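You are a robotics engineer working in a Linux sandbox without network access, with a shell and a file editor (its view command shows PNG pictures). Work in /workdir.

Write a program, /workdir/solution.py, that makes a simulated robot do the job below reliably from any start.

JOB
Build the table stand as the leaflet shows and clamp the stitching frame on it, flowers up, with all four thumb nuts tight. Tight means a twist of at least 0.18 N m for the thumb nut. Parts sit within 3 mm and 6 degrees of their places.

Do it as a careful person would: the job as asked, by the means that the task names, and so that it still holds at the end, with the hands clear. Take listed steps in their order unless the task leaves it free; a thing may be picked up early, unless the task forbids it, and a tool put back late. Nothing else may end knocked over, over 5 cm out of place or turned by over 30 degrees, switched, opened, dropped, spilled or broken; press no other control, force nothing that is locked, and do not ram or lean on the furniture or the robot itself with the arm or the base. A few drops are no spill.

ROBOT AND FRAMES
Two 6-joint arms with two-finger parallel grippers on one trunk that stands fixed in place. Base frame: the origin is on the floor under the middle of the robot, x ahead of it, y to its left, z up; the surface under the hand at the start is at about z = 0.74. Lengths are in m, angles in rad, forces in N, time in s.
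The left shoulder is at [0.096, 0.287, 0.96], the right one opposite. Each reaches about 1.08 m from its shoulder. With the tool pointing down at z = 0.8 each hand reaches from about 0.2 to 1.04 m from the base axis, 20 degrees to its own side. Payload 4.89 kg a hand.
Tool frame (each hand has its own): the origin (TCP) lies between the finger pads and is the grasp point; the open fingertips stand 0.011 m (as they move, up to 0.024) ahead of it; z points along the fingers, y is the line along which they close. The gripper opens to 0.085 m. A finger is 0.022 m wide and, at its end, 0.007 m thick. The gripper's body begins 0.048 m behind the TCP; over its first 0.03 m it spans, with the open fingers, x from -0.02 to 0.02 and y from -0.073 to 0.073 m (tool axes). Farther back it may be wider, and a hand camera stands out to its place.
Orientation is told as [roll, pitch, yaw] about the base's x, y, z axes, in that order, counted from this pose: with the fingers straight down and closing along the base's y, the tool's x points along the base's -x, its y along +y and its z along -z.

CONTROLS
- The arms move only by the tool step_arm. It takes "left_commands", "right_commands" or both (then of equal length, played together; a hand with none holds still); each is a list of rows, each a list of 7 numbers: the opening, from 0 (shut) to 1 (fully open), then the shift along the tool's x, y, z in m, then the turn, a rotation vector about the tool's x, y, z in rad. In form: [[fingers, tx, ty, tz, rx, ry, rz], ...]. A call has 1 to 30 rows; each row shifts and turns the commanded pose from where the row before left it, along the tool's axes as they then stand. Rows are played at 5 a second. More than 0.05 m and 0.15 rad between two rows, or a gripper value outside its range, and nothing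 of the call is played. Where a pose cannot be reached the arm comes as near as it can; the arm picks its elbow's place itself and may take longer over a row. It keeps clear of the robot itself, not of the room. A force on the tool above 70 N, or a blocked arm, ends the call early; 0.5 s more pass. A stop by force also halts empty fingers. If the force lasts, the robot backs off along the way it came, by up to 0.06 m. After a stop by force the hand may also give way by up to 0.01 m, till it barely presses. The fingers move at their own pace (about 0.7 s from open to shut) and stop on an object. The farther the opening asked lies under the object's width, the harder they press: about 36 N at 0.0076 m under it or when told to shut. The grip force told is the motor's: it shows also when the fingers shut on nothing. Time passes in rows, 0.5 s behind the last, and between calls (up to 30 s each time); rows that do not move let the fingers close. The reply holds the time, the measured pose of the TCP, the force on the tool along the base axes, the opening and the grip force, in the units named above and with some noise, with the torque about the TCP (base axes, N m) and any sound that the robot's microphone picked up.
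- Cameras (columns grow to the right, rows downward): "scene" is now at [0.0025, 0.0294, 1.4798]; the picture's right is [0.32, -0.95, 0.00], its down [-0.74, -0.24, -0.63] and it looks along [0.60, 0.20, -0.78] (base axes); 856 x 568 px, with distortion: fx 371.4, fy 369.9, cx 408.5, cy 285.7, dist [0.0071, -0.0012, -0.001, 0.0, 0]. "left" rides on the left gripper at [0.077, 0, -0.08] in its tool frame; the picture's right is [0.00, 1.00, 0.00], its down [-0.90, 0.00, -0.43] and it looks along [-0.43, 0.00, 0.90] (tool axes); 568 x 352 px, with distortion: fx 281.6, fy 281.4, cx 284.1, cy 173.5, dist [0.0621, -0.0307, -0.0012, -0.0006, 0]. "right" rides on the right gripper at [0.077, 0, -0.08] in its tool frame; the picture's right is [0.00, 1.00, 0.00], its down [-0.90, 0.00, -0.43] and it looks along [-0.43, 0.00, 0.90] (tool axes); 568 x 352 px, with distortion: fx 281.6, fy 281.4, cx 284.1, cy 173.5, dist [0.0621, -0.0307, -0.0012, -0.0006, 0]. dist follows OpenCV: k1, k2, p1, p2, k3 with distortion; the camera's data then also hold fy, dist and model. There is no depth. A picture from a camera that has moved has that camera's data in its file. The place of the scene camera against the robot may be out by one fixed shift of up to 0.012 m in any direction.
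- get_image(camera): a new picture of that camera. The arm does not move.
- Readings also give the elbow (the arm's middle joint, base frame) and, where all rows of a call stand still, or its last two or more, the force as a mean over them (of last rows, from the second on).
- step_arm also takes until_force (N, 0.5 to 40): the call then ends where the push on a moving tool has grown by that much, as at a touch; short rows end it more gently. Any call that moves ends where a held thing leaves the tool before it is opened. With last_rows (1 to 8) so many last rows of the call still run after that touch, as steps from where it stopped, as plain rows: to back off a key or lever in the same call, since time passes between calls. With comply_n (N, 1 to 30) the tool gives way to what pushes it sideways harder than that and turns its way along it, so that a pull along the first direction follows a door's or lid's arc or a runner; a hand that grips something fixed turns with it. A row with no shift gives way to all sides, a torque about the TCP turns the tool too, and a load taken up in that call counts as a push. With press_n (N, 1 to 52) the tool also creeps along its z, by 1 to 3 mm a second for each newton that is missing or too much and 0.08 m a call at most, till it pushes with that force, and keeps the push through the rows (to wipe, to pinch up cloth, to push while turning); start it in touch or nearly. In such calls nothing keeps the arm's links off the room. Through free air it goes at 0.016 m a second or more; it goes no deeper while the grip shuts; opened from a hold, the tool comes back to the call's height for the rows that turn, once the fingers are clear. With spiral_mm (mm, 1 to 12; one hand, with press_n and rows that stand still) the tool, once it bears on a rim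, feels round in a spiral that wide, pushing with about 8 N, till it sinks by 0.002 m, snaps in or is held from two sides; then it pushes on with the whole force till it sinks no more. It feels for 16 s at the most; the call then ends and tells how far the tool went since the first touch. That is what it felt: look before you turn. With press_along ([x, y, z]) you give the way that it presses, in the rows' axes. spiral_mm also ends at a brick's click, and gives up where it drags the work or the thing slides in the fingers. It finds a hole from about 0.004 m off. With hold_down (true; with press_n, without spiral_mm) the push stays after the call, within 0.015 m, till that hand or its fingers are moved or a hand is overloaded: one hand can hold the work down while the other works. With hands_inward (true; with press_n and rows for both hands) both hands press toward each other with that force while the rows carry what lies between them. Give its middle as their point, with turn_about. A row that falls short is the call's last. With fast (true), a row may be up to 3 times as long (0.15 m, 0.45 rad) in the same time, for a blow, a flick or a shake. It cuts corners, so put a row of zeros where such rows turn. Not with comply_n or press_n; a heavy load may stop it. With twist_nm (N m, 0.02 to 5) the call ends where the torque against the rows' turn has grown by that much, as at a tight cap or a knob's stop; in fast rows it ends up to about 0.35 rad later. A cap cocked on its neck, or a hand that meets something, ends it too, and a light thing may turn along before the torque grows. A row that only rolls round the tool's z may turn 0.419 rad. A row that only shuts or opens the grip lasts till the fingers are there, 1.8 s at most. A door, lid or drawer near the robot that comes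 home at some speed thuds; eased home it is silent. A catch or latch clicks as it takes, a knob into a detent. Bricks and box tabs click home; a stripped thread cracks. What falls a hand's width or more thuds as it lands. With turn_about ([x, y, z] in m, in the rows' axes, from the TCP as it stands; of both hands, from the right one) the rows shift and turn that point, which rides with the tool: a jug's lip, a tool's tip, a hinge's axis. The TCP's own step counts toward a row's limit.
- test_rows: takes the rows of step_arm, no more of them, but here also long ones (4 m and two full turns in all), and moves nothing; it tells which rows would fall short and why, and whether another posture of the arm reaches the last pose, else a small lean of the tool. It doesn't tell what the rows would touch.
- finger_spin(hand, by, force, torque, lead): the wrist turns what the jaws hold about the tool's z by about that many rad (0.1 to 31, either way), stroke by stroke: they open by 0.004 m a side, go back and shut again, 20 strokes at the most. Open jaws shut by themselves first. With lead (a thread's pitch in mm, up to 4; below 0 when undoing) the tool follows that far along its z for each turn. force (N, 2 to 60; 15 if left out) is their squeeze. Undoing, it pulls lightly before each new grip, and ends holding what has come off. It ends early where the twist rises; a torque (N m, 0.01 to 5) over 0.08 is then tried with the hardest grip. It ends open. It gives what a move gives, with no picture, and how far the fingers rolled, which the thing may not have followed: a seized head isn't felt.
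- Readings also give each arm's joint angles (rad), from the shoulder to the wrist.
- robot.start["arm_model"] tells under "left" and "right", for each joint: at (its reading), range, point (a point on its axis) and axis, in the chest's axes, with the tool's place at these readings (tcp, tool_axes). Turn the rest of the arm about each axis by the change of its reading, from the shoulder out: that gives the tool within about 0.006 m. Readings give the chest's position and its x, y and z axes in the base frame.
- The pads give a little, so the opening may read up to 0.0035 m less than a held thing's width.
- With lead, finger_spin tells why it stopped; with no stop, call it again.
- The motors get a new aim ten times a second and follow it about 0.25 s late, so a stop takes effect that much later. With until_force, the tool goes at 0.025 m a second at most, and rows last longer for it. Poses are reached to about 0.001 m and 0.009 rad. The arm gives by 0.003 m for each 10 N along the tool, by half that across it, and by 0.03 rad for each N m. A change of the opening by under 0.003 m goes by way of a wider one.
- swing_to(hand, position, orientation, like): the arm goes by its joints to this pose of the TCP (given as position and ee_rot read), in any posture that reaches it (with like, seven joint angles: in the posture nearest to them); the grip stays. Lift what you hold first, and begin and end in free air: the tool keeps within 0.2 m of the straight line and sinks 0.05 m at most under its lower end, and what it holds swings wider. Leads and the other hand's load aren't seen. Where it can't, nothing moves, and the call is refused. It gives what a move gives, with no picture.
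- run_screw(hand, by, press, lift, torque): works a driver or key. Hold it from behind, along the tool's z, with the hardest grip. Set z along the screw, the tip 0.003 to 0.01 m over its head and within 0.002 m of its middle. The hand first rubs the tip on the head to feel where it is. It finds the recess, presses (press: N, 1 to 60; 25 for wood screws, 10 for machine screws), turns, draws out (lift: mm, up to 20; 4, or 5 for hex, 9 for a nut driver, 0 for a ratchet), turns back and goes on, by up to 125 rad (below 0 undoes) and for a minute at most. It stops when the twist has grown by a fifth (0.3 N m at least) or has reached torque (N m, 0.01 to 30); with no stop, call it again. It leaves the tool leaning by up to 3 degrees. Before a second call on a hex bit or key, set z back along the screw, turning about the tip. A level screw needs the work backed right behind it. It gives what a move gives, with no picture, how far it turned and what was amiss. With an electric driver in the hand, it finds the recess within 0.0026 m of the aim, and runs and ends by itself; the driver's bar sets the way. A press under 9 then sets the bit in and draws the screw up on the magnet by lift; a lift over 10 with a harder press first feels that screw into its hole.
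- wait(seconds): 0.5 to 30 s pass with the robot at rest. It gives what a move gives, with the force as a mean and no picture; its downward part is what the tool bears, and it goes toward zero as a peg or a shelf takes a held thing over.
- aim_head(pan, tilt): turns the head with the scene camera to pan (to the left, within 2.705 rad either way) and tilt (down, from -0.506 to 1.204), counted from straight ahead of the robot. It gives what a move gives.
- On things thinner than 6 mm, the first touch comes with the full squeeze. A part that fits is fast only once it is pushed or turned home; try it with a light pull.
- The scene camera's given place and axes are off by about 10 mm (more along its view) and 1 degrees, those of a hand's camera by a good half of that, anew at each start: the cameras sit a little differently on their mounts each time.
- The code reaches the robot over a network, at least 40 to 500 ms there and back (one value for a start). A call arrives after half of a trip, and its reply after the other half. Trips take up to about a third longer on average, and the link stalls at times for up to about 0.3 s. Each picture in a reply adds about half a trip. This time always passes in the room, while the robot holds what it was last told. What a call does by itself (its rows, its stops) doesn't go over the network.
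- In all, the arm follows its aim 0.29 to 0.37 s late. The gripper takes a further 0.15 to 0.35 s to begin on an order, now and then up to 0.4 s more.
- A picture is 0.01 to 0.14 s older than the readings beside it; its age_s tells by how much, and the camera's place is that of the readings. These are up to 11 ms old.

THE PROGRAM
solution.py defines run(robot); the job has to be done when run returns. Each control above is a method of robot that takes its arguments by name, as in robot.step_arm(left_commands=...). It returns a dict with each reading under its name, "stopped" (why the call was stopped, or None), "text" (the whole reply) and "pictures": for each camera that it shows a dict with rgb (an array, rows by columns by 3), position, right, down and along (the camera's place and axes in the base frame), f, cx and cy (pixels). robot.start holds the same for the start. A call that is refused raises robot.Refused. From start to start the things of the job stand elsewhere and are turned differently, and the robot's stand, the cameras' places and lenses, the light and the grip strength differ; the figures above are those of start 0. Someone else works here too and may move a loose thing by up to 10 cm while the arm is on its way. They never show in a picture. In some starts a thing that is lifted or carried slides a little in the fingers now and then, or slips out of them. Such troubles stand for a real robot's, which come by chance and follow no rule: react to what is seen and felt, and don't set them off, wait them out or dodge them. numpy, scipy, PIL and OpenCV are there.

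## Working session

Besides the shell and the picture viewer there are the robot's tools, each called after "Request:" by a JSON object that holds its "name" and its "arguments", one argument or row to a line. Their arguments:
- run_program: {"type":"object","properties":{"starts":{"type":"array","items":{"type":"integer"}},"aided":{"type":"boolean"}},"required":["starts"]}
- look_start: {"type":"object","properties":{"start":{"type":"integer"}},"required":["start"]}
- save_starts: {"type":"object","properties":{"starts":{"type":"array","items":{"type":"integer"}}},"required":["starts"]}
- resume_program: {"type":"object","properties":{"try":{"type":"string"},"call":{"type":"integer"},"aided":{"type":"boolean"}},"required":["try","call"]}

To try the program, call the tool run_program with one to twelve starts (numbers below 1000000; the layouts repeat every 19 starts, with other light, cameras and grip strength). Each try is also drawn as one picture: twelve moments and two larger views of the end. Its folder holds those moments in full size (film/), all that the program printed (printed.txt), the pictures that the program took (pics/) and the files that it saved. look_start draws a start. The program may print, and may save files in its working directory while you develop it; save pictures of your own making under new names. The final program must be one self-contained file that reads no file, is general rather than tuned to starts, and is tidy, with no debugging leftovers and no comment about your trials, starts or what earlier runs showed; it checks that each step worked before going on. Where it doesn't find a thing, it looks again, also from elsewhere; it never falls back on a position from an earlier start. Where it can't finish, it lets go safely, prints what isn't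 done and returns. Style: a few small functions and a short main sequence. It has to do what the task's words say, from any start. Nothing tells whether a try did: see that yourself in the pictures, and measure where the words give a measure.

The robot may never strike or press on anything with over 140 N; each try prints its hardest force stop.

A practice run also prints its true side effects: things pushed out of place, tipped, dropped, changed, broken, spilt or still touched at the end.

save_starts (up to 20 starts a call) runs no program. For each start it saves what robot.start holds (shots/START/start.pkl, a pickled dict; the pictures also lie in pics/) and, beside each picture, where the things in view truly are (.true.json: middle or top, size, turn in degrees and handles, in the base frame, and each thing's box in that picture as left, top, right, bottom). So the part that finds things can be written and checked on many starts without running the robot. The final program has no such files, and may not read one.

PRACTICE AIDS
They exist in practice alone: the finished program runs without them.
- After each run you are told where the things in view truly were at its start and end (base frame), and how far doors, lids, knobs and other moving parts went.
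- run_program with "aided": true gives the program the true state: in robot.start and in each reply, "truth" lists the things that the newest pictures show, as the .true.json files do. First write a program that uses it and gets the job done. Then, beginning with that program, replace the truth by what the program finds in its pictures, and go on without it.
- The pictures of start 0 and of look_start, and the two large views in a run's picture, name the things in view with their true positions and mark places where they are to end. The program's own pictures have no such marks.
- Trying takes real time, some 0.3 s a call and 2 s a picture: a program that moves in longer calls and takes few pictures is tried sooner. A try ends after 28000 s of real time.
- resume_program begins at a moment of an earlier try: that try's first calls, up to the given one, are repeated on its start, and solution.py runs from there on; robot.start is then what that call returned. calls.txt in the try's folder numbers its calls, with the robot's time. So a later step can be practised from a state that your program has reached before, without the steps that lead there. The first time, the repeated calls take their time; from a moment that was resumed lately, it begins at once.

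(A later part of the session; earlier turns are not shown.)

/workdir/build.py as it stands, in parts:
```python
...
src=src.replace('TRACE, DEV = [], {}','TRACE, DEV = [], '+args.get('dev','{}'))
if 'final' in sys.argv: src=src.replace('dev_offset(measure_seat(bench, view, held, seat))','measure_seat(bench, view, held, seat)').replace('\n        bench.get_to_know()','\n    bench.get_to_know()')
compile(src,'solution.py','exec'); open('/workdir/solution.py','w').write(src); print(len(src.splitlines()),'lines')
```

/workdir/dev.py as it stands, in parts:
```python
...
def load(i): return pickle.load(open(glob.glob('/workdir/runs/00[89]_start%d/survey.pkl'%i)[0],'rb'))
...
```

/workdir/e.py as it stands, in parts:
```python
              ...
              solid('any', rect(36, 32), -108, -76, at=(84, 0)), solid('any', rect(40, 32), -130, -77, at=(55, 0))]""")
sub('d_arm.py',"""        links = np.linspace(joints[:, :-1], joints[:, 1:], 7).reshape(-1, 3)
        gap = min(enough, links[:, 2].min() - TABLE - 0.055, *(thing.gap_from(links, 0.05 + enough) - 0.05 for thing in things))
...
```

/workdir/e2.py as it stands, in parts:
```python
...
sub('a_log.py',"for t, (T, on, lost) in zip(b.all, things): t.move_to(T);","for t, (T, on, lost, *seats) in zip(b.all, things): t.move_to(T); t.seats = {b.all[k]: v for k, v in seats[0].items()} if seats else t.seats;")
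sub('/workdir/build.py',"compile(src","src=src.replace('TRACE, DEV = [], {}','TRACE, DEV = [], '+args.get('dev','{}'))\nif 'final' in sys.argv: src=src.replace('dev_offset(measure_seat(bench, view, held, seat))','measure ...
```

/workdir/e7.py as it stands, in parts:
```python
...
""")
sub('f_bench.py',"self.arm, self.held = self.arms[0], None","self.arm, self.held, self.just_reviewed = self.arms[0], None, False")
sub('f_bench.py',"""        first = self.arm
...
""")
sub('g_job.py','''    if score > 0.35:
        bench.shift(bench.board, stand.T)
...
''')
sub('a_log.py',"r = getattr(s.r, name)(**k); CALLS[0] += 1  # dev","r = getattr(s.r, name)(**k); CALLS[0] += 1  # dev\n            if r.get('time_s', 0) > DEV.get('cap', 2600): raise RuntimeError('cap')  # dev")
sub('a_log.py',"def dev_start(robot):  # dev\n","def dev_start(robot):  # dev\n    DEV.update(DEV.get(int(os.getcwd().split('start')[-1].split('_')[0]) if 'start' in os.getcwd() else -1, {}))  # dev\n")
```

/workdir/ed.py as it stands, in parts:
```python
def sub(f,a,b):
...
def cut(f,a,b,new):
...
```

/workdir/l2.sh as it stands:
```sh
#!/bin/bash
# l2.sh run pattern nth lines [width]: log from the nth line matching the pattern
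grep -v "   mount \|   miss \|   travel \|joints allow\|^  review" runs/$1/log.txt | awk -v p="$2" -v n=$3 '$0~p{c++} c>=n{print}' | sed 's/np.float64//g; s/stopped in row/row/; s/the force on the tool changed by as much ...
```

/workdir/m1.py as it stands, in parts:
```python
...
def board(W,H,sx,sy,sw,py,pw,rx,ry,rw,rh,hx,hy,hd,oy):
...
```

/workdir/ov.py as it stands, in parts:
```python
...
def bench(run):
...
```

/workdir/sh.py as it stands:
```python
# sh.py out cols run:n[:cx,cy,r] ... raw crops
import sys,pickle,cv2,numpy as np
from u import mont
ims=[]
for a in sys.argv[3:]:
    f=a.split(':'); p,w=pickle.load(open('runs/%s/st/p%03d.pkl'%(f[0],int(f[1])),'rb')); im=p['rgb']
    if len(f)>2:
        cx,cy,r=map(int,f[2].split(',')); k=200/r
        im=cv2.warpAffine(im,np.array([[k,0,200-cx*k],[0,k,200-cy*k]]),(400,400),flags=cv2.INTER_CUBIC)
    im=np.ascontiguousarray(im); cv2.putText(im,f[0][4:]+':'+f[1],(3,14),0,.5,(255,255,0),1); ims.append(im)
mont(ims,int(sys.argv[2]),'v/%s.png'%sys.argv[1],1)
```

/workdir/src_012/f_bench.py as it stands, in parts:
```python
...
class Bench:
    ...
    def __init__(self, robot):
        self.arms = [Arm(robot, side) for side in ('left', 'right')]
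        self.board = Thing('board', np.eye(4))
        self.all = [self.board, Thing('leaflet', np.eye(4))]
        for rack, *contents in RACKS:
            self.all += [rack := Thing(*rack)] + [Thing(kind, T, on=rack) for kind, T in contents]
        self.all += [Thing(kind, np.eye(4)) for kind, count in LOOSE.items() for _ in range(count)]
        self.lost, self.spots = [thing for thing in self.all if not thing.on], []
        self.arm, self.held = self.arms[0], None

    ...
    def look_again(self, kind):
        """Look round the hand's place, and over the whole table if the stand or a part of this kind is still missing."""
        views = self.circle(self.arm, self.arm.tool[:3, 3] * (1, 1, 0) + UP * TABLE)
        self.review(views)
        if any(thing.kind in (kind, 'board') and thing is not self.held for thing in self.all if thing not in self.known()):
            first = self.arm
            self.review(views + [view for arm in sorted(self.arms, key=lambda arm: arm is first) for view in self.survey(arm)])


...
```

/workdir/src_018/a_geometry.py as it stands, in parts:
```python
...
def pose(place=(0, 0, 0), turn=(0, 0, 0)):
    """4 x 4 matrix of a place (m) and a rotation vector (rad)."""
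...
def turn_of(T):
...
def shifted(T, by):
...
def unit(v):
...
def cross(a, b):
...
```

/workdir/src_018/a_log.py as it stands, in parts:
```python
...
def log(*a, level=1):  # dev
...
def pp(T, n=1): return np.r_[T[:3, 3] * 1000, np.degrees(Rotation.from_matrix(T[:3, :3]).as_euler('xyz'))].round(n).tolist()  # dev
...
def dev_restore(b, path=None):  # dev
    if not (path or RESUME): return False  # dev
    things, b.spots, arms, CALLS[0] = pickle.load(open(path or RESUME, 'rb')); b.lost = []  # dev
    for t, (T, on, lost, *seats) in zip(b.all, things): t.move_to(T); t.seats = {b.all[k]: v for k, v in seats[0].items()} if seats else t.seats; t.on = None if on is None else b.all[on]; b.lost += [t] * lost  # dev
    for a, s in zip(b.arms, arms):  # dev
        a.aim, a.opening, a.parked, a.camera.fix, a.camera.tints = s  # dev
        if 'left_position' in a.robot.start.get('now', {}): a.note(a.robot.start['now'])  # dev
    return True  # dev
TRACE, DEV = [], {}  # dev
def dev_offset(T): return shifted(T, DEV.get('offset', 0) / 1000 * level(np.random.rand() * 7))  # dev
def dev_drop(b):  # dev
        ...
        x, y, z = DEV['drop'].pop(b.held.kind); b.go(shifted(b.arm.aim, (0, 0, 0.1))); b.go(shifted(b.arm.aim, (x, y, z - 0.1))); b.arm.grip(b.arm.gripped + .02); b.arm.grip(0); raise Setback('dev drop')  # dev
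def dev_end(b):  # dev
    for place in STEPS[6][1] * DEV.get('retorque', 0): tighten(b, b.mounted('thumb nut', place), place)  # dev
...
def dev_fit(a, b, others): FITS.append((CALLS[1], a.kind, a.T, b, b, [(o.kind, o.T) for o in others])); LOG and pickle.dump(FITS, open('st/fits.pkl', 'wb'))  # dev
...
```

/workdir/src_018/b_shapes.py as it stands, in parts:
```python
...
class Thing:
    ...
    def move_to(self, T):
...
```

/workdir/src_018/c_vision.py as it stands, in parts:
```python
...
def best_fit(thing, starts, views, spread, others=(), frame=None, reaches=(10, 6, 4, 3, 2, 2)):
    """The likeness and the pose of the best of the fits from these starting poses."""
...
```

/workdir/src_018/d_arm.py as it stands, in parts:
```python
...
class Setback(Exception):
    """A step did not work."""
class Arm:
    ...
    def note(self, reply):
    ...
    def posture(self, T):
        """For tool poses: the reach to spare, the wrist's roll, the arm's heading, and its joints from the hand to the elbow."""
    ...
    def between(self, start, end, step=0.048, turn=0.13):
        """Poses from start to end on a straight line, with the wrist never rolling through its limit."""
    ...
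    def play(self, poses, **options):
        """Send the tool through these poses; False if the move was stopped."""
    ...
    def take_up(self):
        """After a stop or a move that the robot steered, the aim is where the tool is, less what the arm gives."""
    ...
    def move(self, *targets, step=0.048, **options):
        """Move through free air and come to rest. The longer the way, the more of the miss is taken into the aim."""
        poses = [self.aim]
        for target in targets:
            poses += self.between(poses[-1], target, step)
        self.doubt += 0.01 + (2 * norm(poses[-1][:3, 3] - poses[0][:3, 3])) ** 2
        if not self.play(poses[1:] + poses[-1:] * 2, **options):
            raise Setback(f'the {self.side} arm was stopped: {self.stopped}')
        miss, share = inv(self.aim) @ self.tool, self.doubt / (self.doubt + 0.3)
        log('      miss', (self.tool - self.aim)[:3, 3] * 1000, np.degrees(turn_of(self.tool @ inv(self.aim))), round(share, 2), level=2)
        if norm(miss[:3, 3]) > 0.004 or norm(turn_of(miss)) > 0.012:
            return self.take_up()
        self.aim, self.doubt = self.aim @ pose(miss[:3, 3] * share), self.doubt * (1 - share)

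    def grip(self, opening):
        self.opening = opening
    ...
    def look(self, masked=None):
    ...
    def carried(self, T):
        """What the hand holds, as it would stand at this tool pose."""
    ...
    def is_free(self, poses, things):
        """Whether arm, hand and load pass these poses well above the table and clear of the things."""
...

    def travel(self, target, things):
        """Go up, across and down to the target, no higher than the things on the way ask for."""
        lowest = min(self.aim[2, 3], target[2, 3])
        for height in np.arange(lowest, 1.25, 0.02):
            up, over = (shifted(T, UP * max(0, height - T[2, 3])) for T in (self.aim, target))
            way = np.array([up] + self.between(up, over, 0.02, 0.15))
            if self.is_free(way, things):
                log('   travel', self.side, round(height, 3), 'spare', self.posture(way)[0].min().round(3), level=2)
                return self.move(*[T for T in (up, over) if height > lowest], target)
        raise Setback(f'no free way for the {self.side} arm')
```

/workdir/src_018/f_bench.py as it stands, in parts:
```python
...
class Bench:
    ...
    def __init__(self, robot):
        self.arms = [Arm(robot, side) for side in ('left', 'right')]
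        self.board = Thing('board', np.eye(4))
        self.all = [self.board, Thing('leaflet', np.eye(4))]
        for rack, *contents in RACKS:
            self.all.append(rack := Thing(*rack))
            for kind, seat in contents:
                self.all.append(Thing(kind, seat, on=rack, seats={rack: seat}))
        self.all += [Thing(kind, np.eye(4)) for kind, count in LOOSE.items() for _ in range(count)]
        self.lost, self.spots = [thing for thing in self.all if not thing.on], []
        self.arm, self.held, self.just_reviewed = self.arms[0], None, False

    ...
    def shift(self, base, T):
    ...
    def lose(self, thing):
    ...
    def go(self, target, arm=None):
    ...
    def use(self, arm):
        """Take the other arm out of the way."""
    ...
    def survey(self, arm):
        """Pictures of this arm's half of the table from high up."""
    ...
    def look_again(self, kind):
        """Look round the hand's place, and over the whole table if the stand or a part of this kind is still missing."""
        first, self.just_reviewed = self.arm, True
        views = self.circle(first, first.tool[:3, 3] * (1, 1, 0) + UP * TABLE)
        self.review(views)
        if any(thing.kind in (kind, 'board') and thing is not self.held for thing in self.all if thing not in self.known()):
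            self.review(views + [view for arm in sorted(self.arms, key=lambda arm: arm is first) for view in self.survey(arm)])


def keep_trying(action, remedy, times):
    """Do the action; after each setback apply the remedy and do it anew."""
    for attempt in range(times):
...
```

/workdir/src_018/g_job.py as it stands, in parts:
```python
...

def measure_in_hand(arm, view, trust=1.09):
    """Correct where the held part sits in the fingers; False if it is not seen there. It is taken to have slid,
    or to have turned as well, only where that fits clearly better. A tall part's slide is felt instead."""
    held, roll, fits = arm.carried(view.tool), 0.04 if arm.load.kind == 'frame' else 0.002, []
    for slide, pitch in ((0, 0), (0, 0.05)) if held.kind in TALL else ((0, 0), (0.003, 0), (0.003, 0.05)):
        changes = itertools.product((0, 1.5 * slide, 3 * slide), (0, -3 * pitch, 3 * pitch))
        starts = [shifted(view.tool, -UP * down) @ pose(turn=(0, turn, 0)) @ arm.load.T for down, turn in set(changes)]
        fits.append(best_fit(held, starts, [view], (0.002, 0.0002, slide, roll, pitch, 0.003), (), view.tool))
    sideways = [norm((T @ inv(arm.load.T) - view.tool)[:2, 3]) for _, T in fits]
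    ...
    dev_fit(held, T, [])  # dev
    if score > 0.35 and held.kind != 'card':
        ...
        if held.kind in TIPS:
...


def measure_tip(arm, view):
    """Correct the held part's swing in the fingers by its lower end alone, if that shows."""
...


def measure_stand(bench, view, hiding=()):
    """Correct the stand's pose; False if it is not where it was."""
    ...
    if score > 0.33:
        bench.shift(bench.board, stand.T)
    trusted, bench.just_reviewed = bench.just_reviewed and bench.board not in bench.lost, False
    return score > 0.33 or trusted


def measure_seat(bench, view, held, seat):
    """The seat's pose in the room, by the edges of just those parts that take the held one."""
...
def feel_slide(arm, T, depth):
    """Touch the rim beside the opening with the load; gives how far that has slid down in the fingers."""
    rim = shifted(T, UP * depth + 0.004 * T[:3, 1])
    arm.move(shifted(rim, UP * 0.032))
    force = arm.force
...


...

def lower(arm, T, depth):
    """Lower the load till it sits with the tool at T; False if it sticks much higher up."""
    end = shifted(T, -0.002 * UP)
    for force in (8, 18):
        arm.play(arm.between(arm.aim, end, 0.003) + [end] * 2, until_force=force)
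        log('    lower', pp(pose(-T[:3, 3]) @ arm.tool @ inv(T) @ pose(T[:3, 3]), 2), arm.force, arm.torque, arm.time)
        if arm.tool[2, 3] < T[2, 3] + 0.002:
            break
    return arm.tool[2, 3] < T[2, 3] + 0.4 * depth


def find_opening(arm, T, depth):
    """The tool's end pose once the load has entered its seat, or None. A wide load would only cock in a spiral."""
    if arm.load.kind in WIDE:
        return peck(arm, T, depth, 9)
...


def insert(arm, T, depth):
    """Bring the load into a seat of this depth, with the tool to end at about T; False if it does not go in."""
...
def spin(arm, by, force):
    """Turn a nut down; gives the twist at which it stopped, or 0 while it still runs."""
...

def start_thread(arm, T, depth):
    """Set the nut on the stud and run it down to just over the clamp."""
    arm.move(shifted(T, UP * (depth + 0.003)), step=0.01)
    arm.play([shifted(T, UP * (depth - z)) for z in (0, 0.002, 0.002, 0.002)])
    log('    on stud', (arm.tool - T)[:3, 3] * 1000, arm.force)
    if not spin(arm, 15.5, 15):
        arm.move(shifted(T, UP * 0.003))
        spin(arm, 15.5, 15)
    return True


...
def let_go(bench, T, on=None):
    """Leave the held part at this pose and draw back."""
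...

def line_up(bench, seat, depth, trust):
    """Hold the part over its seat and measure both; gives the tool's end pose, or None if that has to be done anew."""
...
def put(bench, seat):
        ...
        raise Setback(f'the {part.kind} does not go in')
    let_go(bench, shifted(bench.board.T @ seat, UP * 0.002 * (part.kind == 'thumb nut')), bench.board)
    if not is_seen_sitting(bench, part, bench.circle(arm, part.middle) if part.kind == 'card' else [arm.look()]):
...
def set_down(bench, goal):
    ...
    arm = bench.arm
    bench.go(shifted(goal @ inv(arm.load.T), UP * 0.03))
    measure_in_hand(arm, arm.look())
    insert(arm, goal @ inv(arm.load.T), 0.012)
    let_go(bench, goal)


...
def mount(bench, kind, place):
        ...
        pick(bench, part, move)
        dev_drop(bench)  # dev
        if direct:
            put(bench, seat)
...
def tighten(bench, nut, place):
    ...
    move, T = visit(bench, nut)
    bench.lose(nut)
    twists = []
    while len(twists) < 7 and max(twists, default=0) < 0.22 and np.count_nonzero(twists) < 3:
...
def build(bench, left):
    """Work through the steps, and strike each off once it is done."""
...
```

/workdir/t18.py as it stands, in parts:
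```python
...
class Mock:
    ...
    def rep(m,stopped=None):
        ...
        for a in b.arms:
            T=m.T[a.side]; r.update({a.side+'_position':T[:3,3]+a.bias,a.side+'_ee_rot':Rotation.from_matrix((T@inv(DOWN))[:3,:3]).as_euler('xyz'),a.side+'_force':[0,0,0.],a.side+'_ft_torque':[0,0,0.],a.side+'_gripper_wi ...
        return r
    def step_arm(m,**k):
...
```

```bash
cd /workdir && cat runs/01[238]_start*/log.txt | grep "   travel" | awk '{print $NF}' | sort -n | head -12 | tr '\n' ' '; echo; cat runs/01[238]_start*/log.txt | grep "out of reach" | cut -c1-150; cat runs/018_start*/log.txt | grep "on stud" | sed 's/\[ */[/g' | awk '{printf "%s/%s ",$5,$NF}' | tr -d ']'; echo; cat runs/018_start*/log.txt | grep "^    slide" | awk '{printf "%s ",$2}'; echo; ./l2.sh 018_start42 '^chart post' 1 45 150 | grep -v "stopped\|stand"
```

```text
-0.016 -0.012 -0.0 0.004 0.01 0.013 0.013 0.015 0.016 0.017 0.017 0.018 
   TEXT step_arm ['right hand out of reach, approached as far as the arm can: row 4 (row 4: joint 3 at its end (1 is at the shoulder); short by 0.041 
6.2/1.6 6./2.3 6.4/4.8 6.3/1.6 6./4.6 6.3/2.6 6.2/2.7 6./2.5 5.8/2.4 6.2/1.7 6.2/1.6 6.1/3.3 6.1/-0.4 5.5/-1.8 6.1/-0.6 6./1.8 6.1/ 6.1/ 6.1/3.7 6.1/ 6.1/1.7 7.6/6.8 5.8/-0.2 6.1/2.2 6.3/3.4 6.2/ 6./1.9 5.9/2.1 5.7/1.2 6.2/2.1 6.1/ 
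-0.1 -0.7 -0.2 -0.3 0.3 -0.1 -0.8 -0.8 -0.6 -0.1 -0.2 0.4 0.0 0.3 -2.1 1.6 1.9 1.6 -0.0 -0.3 -0.5 -0.7 -0.1 -1.3 -0.4 0.0 -0.0 0.0 -0.2 0 -0.3 -0.6 -1.0 -0.2 -0.0 -1.0 -0.2 -0.1 -0.1 -1.5 -0.5 4.9 0.4 -0.7 -0.6 0.4 -0.6 -0.2 30.2 0.0 -2.4 -0.2 -0.6 -0.5 0.0 -0.5 -1.5 -0.1 -0.6 -0.6 0.3 -0.4 -0.3 -0.5 -0.2 -0.4 
chart post [0, 122, 7, 0, 0, 0] True 0.17 left [726.7, -30.7, 744, 0, 0, -86.9] [15.6, 0, 166.4, 180, -6, 180] 0.032 
<p85 c355>  seen 0.82 [1.6, -0.1, 0, 0, 0, 0.1]
  gripped 14.0 of 14.0 [ 0.8  0.  -0.9] 1574.7 28.3
<p86 c360>  in hand 0.67 [-0.4, 0.4, 0, -0, 0, 0.1] of 0.67 0.68
  tip 0.2 52 [-0.16 -0.06  0.01]
  seat 0.52 59 [-0.15, -0.25, 0, 0, 0, 0.02]
    slide -2.1 [-0.8  0.5  0.8] True 1587.8
<p87 c365>  in hand 0.68 [-0.3, 0.4, 0, -0, -4.4, 0.1] of 0.58 0.68
  tip 0.07 0 [ 6.56  0.   -0.21]
  seat 0.52 60 [-0.09, -0.15, 0, 0, 0, 0.01]
    slide 1.6 [-0.4  0.7  1.4] True 1598.5
    peck 0 [0.91, 0.09, 16.6, 0.08, -0.13, -0.05] F [ 0.2 -0.5 13.2] M [ 0.06  0.11 -0.01] 1603.3
    peck 1 [1.21, 1.19, 16.2, -0.04, -0.01, -0.05] F [-0.8 -1.1 10.4] M [-0.04  0.12 -0.05] 1606.9
    peck 2 [-0.19, 0.19, 15.7, 0.08, -0.02, -0.05] F [-0.1 -1.3 12.2] M [0.06 0.14 0.01] 1610.5
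    peck 3 [1.81, -1.01, 15.6, 0.08, 0.1, -0.05] F [-0.3 -0.1 12.6] M [0.04 0.16 0.02] 1614.0
    peck 4 [0.81, 2.79, 15.7, 0.08, -0.02, -0.05] F [-0.5 -0.6 12.1] M [-0.02  0.13 -0.01] 1617.6
    peck 5 [0.31, -2.41, 15.8, 0.08, -0.02, -0.05] F [-1.1 -0.3 12.1] M [ 0.05  0.22 -0.05] 1621.2
<p88 c385>  in hand 0.64 [1.1, -0.1, 0, 0, 0, -0] of 0.64 0.63
  tip 0.0 0 [-5.    0.    0.02]
  seat 0.66 55 [-0.08, -0.25, 0, 0, 0, 0.02]
    slide 1.9 [ 1.  -1.2  1. ] True 1650.8
    peck 0 [0.52, -0.66, 17.07, -0.04, -0.13, -0.13] F [-1.3 -0.2 13.7] M [ 0.12  0.25 -0.02] 1655.6
    peck 1 [0.42, 1.34, 16.2, -0.04, -0.18, -0.12] F [-0.4  0.  11.3] M [0.09 0.11 0.02] 1659.2
    peck 2 [-0.58, 0.34, 15.6, -0.04, -0.13, -0.13] F [-1.4 -0.4 12.7] M [0.1  0.18 0.01] 1662.8
    peck 3 [1.22, -0.76, 15.7, -0.32, -0.12, -0.13] F [-0.6  0.1 12.2] M [-0.03  0.19 -0.02] 1666.4
    peck 4 [0.52, 2.94, 15.8, -0.1, -0.13, -0.13] F [-1.5  1.  12.6] M [ 0.06  0.2  -0.03] 1669.9
    peck 5 [-1.18, -1.96, 15.9, -0.04, -0.24, -0.12] F [-0.9  0.  11.7] M [0.07 0.1  0.01] 1673.5
<p89 c405>  in hand 0.68 [1, -0.1, 0, -0, 2.7, -0] of 0.66 0.68
  tip 0.44 14 [ 0.93  0.01 -0.07]
  seat 0.69 49 [-0.08, -0.13, 0, 0, 0, 0.02]
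    slide 1.6 [0.2 1.5 0.9] True 1703.1
    peck 0 [1.4, 0.47, 16.69, -0.05, -0.13, 0.32] F [-1.6  0.5 14.7] M [0.05 0.21 0.02] 1707.8
    peck 1 [-0.2, 2.17, 15.9, -0.17, -0.24, 0.33] F [-0.8  0.8 11.2] M [ 0.    0.18 -0.02] 1711.4
    peck 2 [-1, 0.27, 16, -0.17, -0.12, 0.32] F [-1.5  0.9 12.9] M [0.02 0.18 0.  ] 1715.0
    peck 3 [0.1, -0.83, 16, -0.17, -0.3, 0.34] F [-0.1 -0.2 12. ] M [0.02 0.15 0.04] 1718.6
    peck 4 [-0.8, 3.47, 9.8, 0.17, -0.3, 0.39] F [ 0.7  0.6 -1.2] M [ 0.2  -0.07 -0.03] 1722.1
```

```bash
cd /workdir && ./l2.sh 018_start52 '^leg' 3 70 150 | grep -v "stopped\|stand" | head -48; cat runs/018_start*/log.txt | grep "^    lower" | sed 's/\[ */[/g; s/,//g' | awk '{printf "%s/%s ",$4,$10}' | tr -d ']' | cut -c1-1500
```

```text
leg [115, -97, 7, 0, 0, 0] True 0.0 left [692, 11.1, 744.6, 0, 0, 89.7] [-0, 0, 103.1, 180, 0, 180] 0.042 
<p33 c108>  seen 0.83 [-0.3, -0.6, 0, 0, 0, 1.3]
  gripped 23.9 of 24.0 [-0.8 -0.7  0.1] 266.3 22.9
<p34 c113>  in hand 0.59 [0.4, 0.5, 0, -0.2, 0, 0.1] of 0.59 0.6
  tip 0.14 62 [-0.9  0.1  0. ]
  seat 0.67 370 [-0.09, 0.06, 0, 0, 0, 0.03]
    slide 30.2 [-0.7  0.7  0.8] True 275.8
<p35 c118>  in hand 0.75 [0.3, 0.5, 0, -0.2, 0, 0.1] of 0.75 0.75
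  tip 0.45 58 [ 2.22  0.05 -0.03]
  seat 0.71 427 [-0.1, 0.08, 0, 0, 0, 0.03]
    slide 0.0 [-0.8 -0.4  0.8] True 285.2
    peck 0 [0.29, 0.56, 13.83, -0, -0.11, 0.05] F [-0.6  0.8  7.4] M [0.03 0.1  0.05] 289.4
    peck 1 [-0.71, 0.26, 13.73, -0, -0.29, 0.05] F [0.1 0.4 7.8] M [ 0.06 -0.03  0.04] 292.6
    peck 2 [0.39, -0.14, 14.33, -0, -0.11, 0.05] F [-1.   1.1  8.5] M [0.09 0.1  0.03] 295.9
    peck 3 [1.89, 0.86, 13.73, -0.12, -0.17, 0.05] F [-0.6  0.   8.4] M [0.02 0.04 0.03] 299.1
    peck 4 [-0.51, -0.14, 14.83, -0.12, -0.29, 0.05] F [ 0.9  0.4 11.1] M [0.02 0.   0.05] 302.3
    peck 5 [3.09, -0.64, 14.83, -0.06, -0.29, -0.07] F [ 0.   0.3 11.1] M [ 0.06 -0.06  0.  ] 305.5
<p36 c138>  in hand 0.62 [-0.7, 0, -0, -0, 2.8, 0] of 0.64 0.62
  tip 0.38 60 [-0.19  0.19  0.01]
  seat 0.73 409 [-0.12, 0.11, 0, 0, 0, 0.02]
    slide -2.4 [ 0.7 -0.8  0.7] True 333.9
<p37 c143>  in hand 0.67 [1.9, -0, -0, -0, 1.1, -0] of 0.67 0.67
  tip 0.36 58 [-1.25  0.14  0.04]
  seat 0.73 412 [-0.08, 0.07, 0, 0, 0, 0.02]
    slide -0.2 [-0.7 -0.3  1.1] True 343.2
    peck 0 [-0.12, 0.7, 14.42, -0.02, -0.42, -0.06] F [-1.5  1.2  8.5] M [ 0.1   0.08 -0.01] 347.4
    peck 1 [-0.12, 0.8, 14.52, -0.08, -0.65, -0.06] F [2.  0.7 9.9] M [ 0.03  0.06 -0.05] 350.6
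    peck 2 [0.28, -0.5, 15.22, -0.08, -0.48, -0.06] F [-1.2  0.7 10.6] M [0.03 0.1  0.04] 353.9
    peck 3 [1.18, 0.5, 14.62, -0.08, -0.48, -0.06] F [-0.9  2.4 11.8] M [0.03 0.12 0.03] 357.1
    peck 4 [-2.22, 0.2, 14.82, 0.03, -0.48, -0.06] F [-0.3  0.9 11.4] M [0.1  0.11 0.  ] 360.3
    peck 5 [2.08, -0.6, 15.22, -0.31, -0.48, -0.07] F [-0.6 -0.4 11.2] M [-0.01  0.14 -0.04] 363.5
<p38 c163>  in hand 0.7 [-1.5, 0, 0, -0, 0, 0] of 0.7 0.74
  tip 0.46 60 [ 2.55  0.04 -0.1 ]
  seat 0.71 412 [-0.17, 0.09, 0, 0, 0, 0.02]
    slide -0.6 [0.2 1.2 1.8] True 391.9
    peck 0 [1.6, -0.58, 14.45, 0.24, -0.08, 0.32] F [ 0.8  0.6 11.2] M [0.09 0.08 0.  ] 396.1
    peck 1 [1, 0.12, 14.45, 0.24, 0.26, 0.32] F [-0.3  0.9 11.5] M [0.06 0.19 0.02] 399.3
    peck 2 [1.3, -0.88, 14.55, 0.35, 0.03, 0.27] F [ 0.   0.9 10.9] M [ 0.1   0.09 -0.04] 402.6
    peck 3 [2.7, 0.12, 14.45, 0.24, 0.21, 0.27] F [-0.8  0.1 11.3] M [0.06 0.23 0.  ] 405.8
    peck 4 [-1.1, -0.48, 14.65, 0.24, 0.15, 0.32] F [-1.3  0.7  9. ] M [0.01 0.14 0.03] 409.0
    peck 5 [3.1, -1.18, 14.95, 0.24, 0.21, 0.27] F [-0.8  0.8 12.4] M [-0.01  0.14  0.05] 412.2
    lower [-0.23, -0.05, -0.05, -0, -0.11, 0] [-0.8 -0.2  5. ] [ 0.07  0.11 -0.01] 431.0
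<p39 c185>  placed leg 0.81 [0.2, 0.1, 0, 0, 0, -0.5] of 0.81 0.82
==== call 185 cpu 54 real 581
leg [-115, -97, 7, 0, 0, 0] True 0.0 left [692.3, 77.6, 744.6, 0, 0, 89.7] [-0, -0, 103.1, 180, 0, -90] 0.042 
<p40 c187>  seen 0.76 [-0.4, 0.2, 0, 0, 0, 1.7]
  gripped 23.9 of 24.0 [ 0.1 -0.3  0.4] 448.6 22.9
<p41 c192>  in hand 0.78 [0.4, -0.2, -0, -0.1, -0.7, 0] of 0.7 0.78
-0.54/1.6 -0.37/0.1 -0.3/3.2 -0.1/5.1 0.1/7.1 -0.0/0.8 0.2/1.6 0.1/3.4 -0.56/-0.9 -0.2/4.5 0.2/4.4 0.9/6.5 -0.1/1.2 0.3/1.4 0.51/2.8 0.05/1.9 -0.0/2.2 0.3/5.1 0.01/2.1 0.1/2.2 -0.0/1.9 0.5/6.4 0.21/0.4 0.0/3.7 0.2/4.2 0.0/1.6 0.11/6.7 -0.1/4.5 -0.1/3.3 0.1/5.1 -0.0/-0.4 0.4/4.3 0.2/0.1 0.0/-0.1 0.21/0.1 0.2/5.8 0.3/4.9 -1.73/-0.2 -0.3/1.7 0.1/4.2 0.0/2.7 0.4/2.2 1.5/1.4 0.2/4. -0.13/5.3 -0.1/6.2 -0.0/2.5 -0.0/5.2 0.3/4.5 0.3/-0.5 0.1/0.4 0.4/1.3 -0.1/1. 0.4/5.9 0.2/3.9 -0.1/6.2 -0.55/2.2 -0.08/2.5 -0.2/5.1 0.3/0.1 0.4/-0.4 0.1/4. -0.1/4.2 -0.2/0.1 0.1/0.5 0.1/3.8 0.2/1.1 -1.68/-1.2 0.1/1.4 -0.2/3.4 0.1/0.4 -0.0/-0.3 -0.0/4.6 0.1/3.6 0.5/6.7 -0.2/3.8 0.3/3.2 -0.6/2.4 0.01/1.9 -0.09/6.1 -0.0/4.3 2.4/1. 2.5/8.2 0.3/1.5 0.3/6.6 0.1/4.6 0.3/5. -0.2/-0.2 -0.1/5.1 0.1/4.3 -0.0/5.4 -0.19/2.5 -0.0/0. -0.0/-0.5 0.2/6.1 -2.26/-1.8 -0.1/4.3 0.2/4.4 -0.8/1.5 0.2/4.1 0.29/5.2 -0.19/5.8 -0.01/3.9 0.1/1.9 -1.27/0.4 0.1/4.8 0.1/3.7 -0.19/6.9 0.33/2.7 0.13/1.7 0.1/5.4 0.05/6. -0.47/1.2 -0.4/4.4 0.18/4. 0.0/4.3 0.0/4.8 -0.05/5. -0.19/-0.7 0.3/3.1 0.8/4.2 0.1/1.9 -0.1/3.5 -0.0/3.5 -0.03/4.9 -0.21/5.8 0.1/5.7 0.1/0.7 0.1/5.1 -0.1/4.2 -1.1/1. -0.0/4.6 -0.0/4.4 -0.0/4.2 -2.75/-0.6 -0.1/3.6 -0.0/3.1 -0.4/3.5 -0.0/3.4 0.15/3.2 0.1/3.8 -0.1/5.7 0.3/3.1 0.3/4.5 0.01/0.5 0.11/3.7 -0.2/3.7 0.1/-0.1 0.1/4.8 0.1/5.6 -0.2/4.9 -0.3/2.2 -0.0/1.2 -0.84/4.2 0.02/3.9 -0.1/2.3 
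```

```bash
cd /workdir && export OMP_NUM_THREADS=1 OPENBLAS_NUM_THREADS=1 && python sh.py a 4 018_start42:86:284,170,110 018_start42:87:284,170,110 018_start42:88:284,170,110 018_start42:89:284,170,110 018_start52:34:284,170,150 018_start52:35:284,170,150 018_start52:36:284,170,150 018_start52:38:284,170,150; for d in runs/018* runs/013*; do awk '/^chart post/{c++} /^card/{c=0} c>=1' $d/log.txt | grep "^chart\|  tip\|in hand" | head -3 | cut -c1-170 | sed 's/chart post.*\] \[/[/' | tr '\n' ' '; echo; done | grep tip
```

```text
[15.6, 0.0, 166.4, 180.0, -6.0, 180.0] 0.032    in hand 0.8 [-0.0, 0.1, -0.0, -0.0, -0.0, -0.0] of 0.8 0.82   tip 0.45 52 [-0.57  0.04  0.05] 
[15.6, 0.0, 166.4, 180.0, -6.0, 180.0] 0.032    in hand 0.67 [-0.4, 0.4, 0.0, -0.0, 0.0, 0.1] of 0.67 0.68   tip 0.2 52 [-0.16 -0.06  0.01] 
[15.6, 0.0, 166.4, 180.0, -6.0, 180.0] 0.032    in hand 0.71 [-0.2, 0.1, -0.0, 0.0, -0.0, 0.1] of 0.71 0.72   tip 0.25 52 [ 2.64  0.05 -0.27] 
[15.6, 0.0, 166.4, 180.0, -6.0, 180.0] 0.032    in hand 0.84 [-0.0, 0.5, 0.0, -0.0, -0.0, -0.0] of 0.84 0.84   tip 0.55 0 [ 1.59 -0.   -0.16] 
[31.0, 0.0, 164.7, 180.0, -12.0, 180.0] 0.032    in hand 0.67 [-0.1, -0.1, 0.0, -0.0, -0.0, -0.1] of 0.67 0.67   tip 0.24 52 [ 2.94 -0.13 -0.64] 
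[15.6, 0.0, 166.4, 180.0, -6.0, 180.0] 0.032    in hand 0.71 [0.5, 0.4, -0.0, -0.0, -0.0, -0.0] of 0.71 0.72   tip 0.23 50 [-0.54 -0.    0.05] 
[15.6, 0.0, 166.4, 180.0, -6.0, 180.0] 0.032    in hand 0.72 [-0.2, 0.2, 0.0, -0.1, -0.0, -0.1] of 0.72 0.74   tip 0.29 52 [-0.27  0.08  0.02] 
[15.6, 0.0, 166.4, 180.0, -6.0, 180.0] 0.032    in hand 0.82 [0.3, 0.1, 0.0, -0.0, -0.0, -0.1] of 0.82 0.83 0.84   tip 0.0 0 [-4.98  0.    0.42] 
[15.6, -0.0, 166.4, 180.0, 6.0, 0.0] 0.032    in hand 0.79 [0.2, -0.1, 0.0, -0.0, -0.0, -0.2] of 0.79 0.79 0.82   tip 0.31 22 [-0.66  0.    0.06] 
[15.6, 0.0, 166.4, 180.0, -6.0, 180.0] 0.032    in hand 0.76 [-0.8, -0.2, -0.0, 0.0, 0.0, -0.1] of 0.76 0.79 0.82   tip 0.22 50 [-0.32 -0.    0.03] 
[15.6, -0.0, 166.4, 180.0, 6.0, 0.0] 0.032    in hand 0.78 [-0.2, 0.2, 0.0, -0.1, 0.0, 0.1] of 0.78 0.76 0.8   tip 0.39 52 [-0.49  0.18  0.04] 
[15.6, 0.0, 166.4, 180.0, -6.0, 180.0] 0.032    in hand 0.78 [0.5, -0.2, 0.0, 0.0, 0.0, -0.0] of 0.78 0.78 0.78   tip 0.33 20 [-0.05 -0.    0.01] 
[15.6, 0.0, 166.4, 180.0, -6.0, 180.0] 0.032    in hand 0.83 [0.0, -0.3, 0.0, 0.0, -0.0, 0.2] of 0.83 0.84 0.86   tip 0.57 44 [-0.32  0.12  0.03] 
[15.6, 0.0, 166.4, 180.0, -6.0, 180.0] 0.032    in hand 0.84 [-0.2, -0.0, 0.0, -0.0, -0.0, -0.0] of 0.84 0.84 0.84   tip 0.01 0 [ 4.96  0.   -0.55] 
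```

View /workdir/v/a.png

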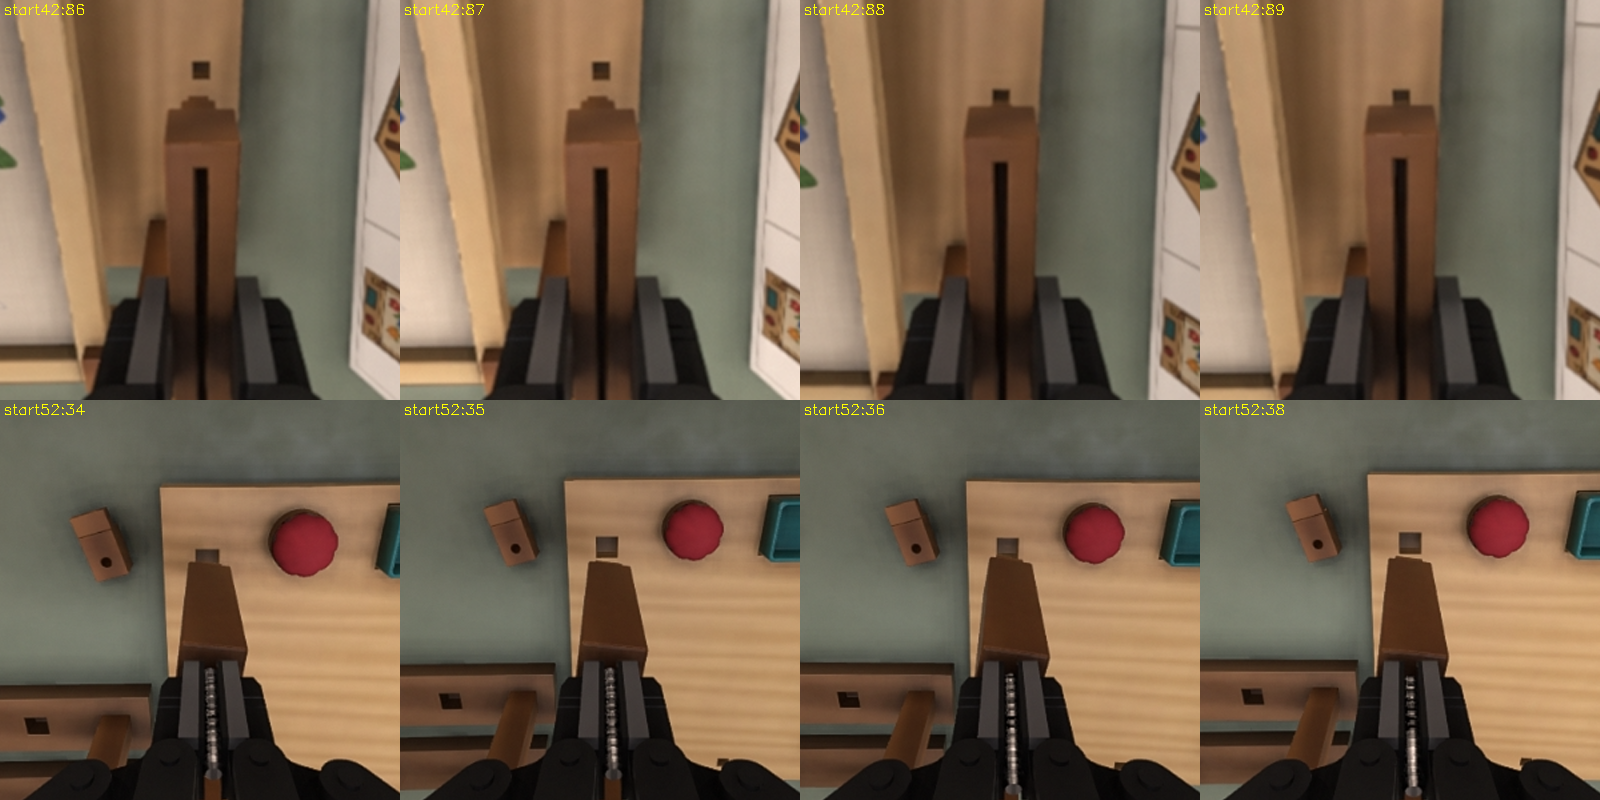

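```bash
cd /workdir && python - <<'E'
from ed import *
# arrival check and reach in travel
sub('d_arm.py',"""        if norm(miss[:3, 3]) > 0.004 or norm(turn_of(miss)) > 0.012:
            return self.take_up()
        self.aim, self.doubt = self.aim @ pose(miss[:3, 3] * share), self.doubt * (1 - share)
""","""        if norm(miss[:3, 3]) > 0.004 or norm(turn_of(miss)) > 0.012:
            self.take_up()
        else:
            self.aim, self.doubt = self.aim @ pose(miss[:3, 3] * share), self.doubt * (1 - share)
""")
sub('d_arm.py',"""                return False
        return True

    def holds_on""","""                return False
            if norm((self.tool - self.aim)[:3, 3]) > 0.025 and 'press_n' not in options:
                self.take_up()
                raise Setback(f'the {self.side} arm fell short')
        return True

    def holds_on""")
cut('d_arm.py',"    def travel(",None,'''    def leant(self, T):
        """The pose, with the fingers leant away from the shoulder as far as it takes to be within reach."""
        axis, place = unit(np.cross(T[:3, 3] - self.foot, UP)), pose(T[:3, 3])
        poses = (place @ pose(turn=axis * angle) @ inv(place) @ T for angle in np.arange(0, 0.6, 0.05))
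        return next((S for S in poses if self.posture(S)[0] > 0.012), T)

    def travel(self, target, things):
        """Go up, across and down to the target, no higher than the things on the way ask for."""
        lowest = min(self.aim[2, 3], target[2, 3])
        for height in np.arange(lowest, 1.25, 0.02):
            up, over = (self.leant(shifted(T, UP * (height - T[2, 3]))) if height > T[2, 3] else T for T in (self.aim, target))
            way = np.array([up] + self.between(up, over, 0.02, 0.15))
            if self.is_free(way, things):
                log('   travel', self.side, round(height, 3), 'spare', self.posture(way)[0].min().round(3), level=2)
                return self.move(*[T for T in (up, over) if height > lowest], target)
        raise Setback(f'no free way for the {self.side} arm')
''')
# stand moved
sub('g_job.py',"""        bench.shift(bench.board, stand.T)
    trusted, bench.just_reviewed = bench.just_reviewed and bench.board not in bench.lost, False
    return score > 0.33 or trusted
""","""        bench.shift(bench.board, stand.T)
    else:
        bench.lose(bench.board)
    return score > 0.33
""")
sub('f_bench.py',"self.arm, self.held, self.just_reviewed = self.arms[0], None, False","self.arm, self.held = self.arms[0], None")
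sub('f_bench.py',"        first, self.just_reviewed = self.arm, True\n","        first = self.arm\n")
sub('f_bench.py',"""for view in self.survey(arm)])
""","""for view in self.survey(arm)])
        self.use(first)
        if self.board in self.lost:
            raise Setback('the stand is not found')
""")
cut('g_job.py',"def measure_in_hand(","def measure_tip(",'''def measure_in_hand(arm, view, jolted=False):
    """Correct where the held part sits in the fingers; False if it is not seen there. It is taken to have slid,
    or to have turned as well, only where that fits clearly better. A tall part hangs plumb unless it was jolted,
    and its slide is felt; a leg that is held by its stud may have turned round that."""
    held, fits = arm.carried(view.tool), []
    roll, yaw = 0.04 if held.kind == 'frame' else 0.002, 0.1 if arm.width < 0.6 * arm.gripped else 0.003
    for slide, pitch in [(0, 0), (0, 0.05)][:1 + jolted] if held.kind in TALL else [(0, 0), (0.003, 0), (0.003, 0.05)]:
        changes = itertools.product((0, 1.5 * slide, 3 * slide), (0, -3 * pitch, 3 * pitch))
        starts = [shifted(view.tool, -UP * down) @ pose(turn=(0, turn, 0)) @ arm.load.T for down, turn in set(changes)]
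        fits.append(best_fit(held, starts, [view], (0.002, 0.0002, slide, roll, pitch, yaw), (), view.tool))
    trust, sideways = 1.02 if jolted else 1.09, [norm((T @ inv(arm.load.T) - view.tool)[:2, 3]) for _, T in fits]
    score, T = fits[np.argmax([score / trust ** k / (1 + (sideways[k] / 0.005) ** 4) for k, (score, _) in enumerate(fits)])]
    log('  in hand', round(score, 2), pp(inv(view.tool) @ T @ inv(arm.load.T)), 'of', *[round(s, 2) for s, _ in fits])
    dev_fit(held, T, [])  # dev
    if score > 0.35 and held.kind != 'card':
        arm.load.move_to(inv(view.tool) @ T)
        if held.kind in TIPS:
            measure_tip(arm, view)
    return score > 0.35


''')
cut('g_job.py',"def line_up(","    let_go(bench, shifted(bench.board.T @ seat, UP * 0.002",'''def line_up(bench, seat, depth, jolted):
    """Hold the part over its seat and measure both, anew if the stand has moved or the part has slid;
    gives the tool's end pose."""
    arm = bench.arm
    for _ in range(4):
        before = arm.load.T
        bench.go(shifted(bench.board.T @ seat @ inv(before), UP * (depth + 0.06)))
        view = arm.look()
        if not measure_stand(bench, view, [arm.carried(view.tool)]):
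            bench.look_again('board')
            continue
        if not measure_in_hand(arm, view, jolted) and arm.load.kind not in TALL:
            raise Setback(f'the {arm.load.kind} is not seen in the hand')
        T = dev_offset(measure_seat(bench, view, arm.carried(view.tool), seat)) @ inv(arm.load.T)
        slide = feel_slide(arm, T, depth) if arm.load.kind in TALL else 0
        if abs(slide) < 0.003:
            return shifted(T, UP * slide)
        arm.load.move_to(inv(T) @ shifted(T @ before, -slide * UP))
    raise Setback(f'the {arm.load.kind} cannot be lined up')


def put(bench, seat):
    """Fit the held part into its seat on the stand, and see that it sits there."""
    arm, part = bench.arm, bench.held
    depth, feel = PARTS[part.kind].depth / 1000, {'thumb nut': start_thread, 'card': rock_in}.get(part.kind, insert)
    part.seats = {**part.seats, bench.board: seat}
    if not any(feel(arm, line_up(bench, seat, depth, attempt > 0), depth) for attempt in range(4)):
        raise Setback(f'the {part.kind} does not go in')
''')
sub('g_job.py',"shifted(rim, UP * 0.032)","shifted(rim, UP * 0.036)")
cut('g_job.py',"def lower(","def find_opening(",'''def lower(arm, T, depth):
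    """Lower the load till it sits with the tool at T; False if it sticks much higher up, or if nothing bears it."""
    end, deeper = shifted(T, -0.002 * UP), shifted(T, -0.009 * UP)
    for force in (8, 18):
        arm.play(arm.between(arm.aim, end, 0.003) + [end] * 2, until_force=force)
        log('    lower', pp(pose(-T[:3, 3]) @ arm.tool @ inv(T) @ pose(T[:3, 3]), 2), arm.force, arm.torque, arm.time, bool(arm.stopped))
        if arm.tool[2, 3] < T[2, 3] + 0.002:
            break
    borne = arm.stopped or arm.force[2] > 2.5 or not arm.play(arm.between(arm.aim, deeper, 0.0015) + [deeper] * 2, until_force=3)
    log('    borne', bool(borne), (arm.tool - T)[2, 3] * 1000)
    return bool(borne) and arm.tool[2, 3] < T[2, 3] + 0.4 * depth


''')
cut('g_job.py',"def start_thread(","    if not spin(arm, 15.5, 15):",'''def start_thread(arm, T, depth):
    """Set the nut on the stud and run it down to just over the clamp; False if no stud is felt."""
    arm.move(shifted(T, UP * (depth + 0.003)), step=0.01)
    force = arm.force
    arm.play([shifted(T, UP * (depth - z / 1000)) for z in (0, 2, 3.5, 3.5, 3.5)])
    log('    on stud', (arm.tool - T)[:3, 3] * 1000, arm.force - force)
    if (arm.force - force)[2] < 2:
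        return False
    arm.play([shifted(T, UP * (depth - 0.002))] * 2)
''')
sub('g_job.py',"""    bench.go(shifted(goal @ inv(arm.load.T), UP * 0.03))
    measure_in_hand(arm, arm.look())
    insert(arm, goal @ inv(arm.load.T), 0.012)
    let_go(bench, goal)
""","""    for attempt in range(3):
        bench.go(shifted(goal @ inv(arm.load.T), UP * 0.04))
        measure_in_hand(arm, arm.look(), attempt > 0)
        if insert(arm, goal @ inv(arm.load.T), 0.012):
            break
    let_go(bench, goal)
""")
# dev hooks
sub('a_log.py',"def dev_end(b):",'''def dev_fake(b):  # dev
    if b.held.kind in DEV.get('fake', {}): x, y, a = DEV['fake'].pop(b.held.kind); b.shift(b.board, b.board.T @ mm(x, y, 0, a)); log('FAKE')  # dev
def dev_twist(arm):  # dev
    if not DEV.get('twist'): return  # dev
    def step(rows, tag='', **k):  # dev
        r = arm.robot.step_arm(**{arm.side + '_commands': rows}, **k); arm.note(r)  # dev
        if tag: log('TW', tag, 'yaw %.2f' % r[arm.side + '_ee_rot'][2], 'M', arm.torque[2], 'F', arm.force, 'g', r[arm.side + '_finger_force'], (r['stopped'] or '')[:50])  # dev
    W, roll = .036 / .085, lambda g, a, n: [[g, 0, 0, 0, 0, 0, a]] * n  # dev
    step(roll(W, -.3, 5)); tight = 0  # dev
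    for s in range(5):  # dev
        step(roll(0, 0, 1))  # dev
        for k in range(14):  # dev
            step(roll(0, .1, 2), 'roll', twist_nm=.3); tight += abs(arm.torque[2]) > .1 or bool(arm.stopped)  # dev
            if tight > 3 or arm.stopped: break  # dev
        step(roll(W, 0, 1)); step(roll(W, -.2, k + 1))  # dev
        if tight: break  # dev
    for tw in (.15, .18, .2, .22, .25, .3):  # dev
        step(roll(0, 0, 1)); step(roll(0, .05, 10), 'tw%.2f' % tw, twist_nm=tw); step(roll(0, 0, 3), '  hold'); step(roll(W, 0, 1))  # dev
    step(roll(0, 0, 1)); step(roll(0, .4, 2), 'fast', twist_nm=.18); step(roll(W, 0, 1))  # dev
    step([[W, 0, 0, -.01, 0, 0, 0]] * 2); g = .013 / .085; step(roll(g, 0, 2), 'over'); step([[g, 0, 0, .002, 0, 0, 0]] * 12, 'touch', until_force=4)  # dev
    for n in (15, 30): step(roll(g, 0, 3), 'press', press_n=n); step(roll(g, .05, 8), 'ptw', press_n=n)  # dev
    step([[g, 0, 0, -.01, 0, 0, 0]] * 4); raise SystemExit  # dev
def dev_end(b):''')
sub('g_job.py',"        dev_drop(bench)  # dev\n","        dev_drop(bench); dev_fake(bench)  # dev\n")
sub('g_job.py',"    bench.lose(nut)\n    twists","    dev_twist(move.arm)  # dev\n    bench.lose(nut)\n    twists")
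sub('/workdir/build.py',"dev_offset(measure_seat(bench, view, held, seat))','measure_seat(bench, view, held, seat)'","dev_offset(measure_seat(bench, view, arm.carried(view.tool), seat))','measure_seat(bench, view, arm.carried(view.tool), seat)'")
E
export OMP_NUM_THREADS=1 OPENBLAS_NUM_THREADS=1; sed -i "s/+'_force':\[0,0,0.\]/+'_force':[0,0,rng.choice([0,6.])]/" t18.py; timeout 280 python t18.py 0 0.03 | tail -3; python build.py "dev={'cap':1700,'twist':1,2:{'fake':{'side bar':(40,30,5)}},48:{'fake':{'toe clamp':(-50,40,-8)}},52:{'fake':{'thumb nut':(30,-60,10)}},51:{'fake':{'frame':(20,50,10)}}}"
```

```text
stop no toe clamp can be taken
['toe clamp', 'thumb nut', 'thumb nut', 'thumb nut', 'thumb nut', 'chart post', 'card'] 55.50822186470032
1622 lines
```

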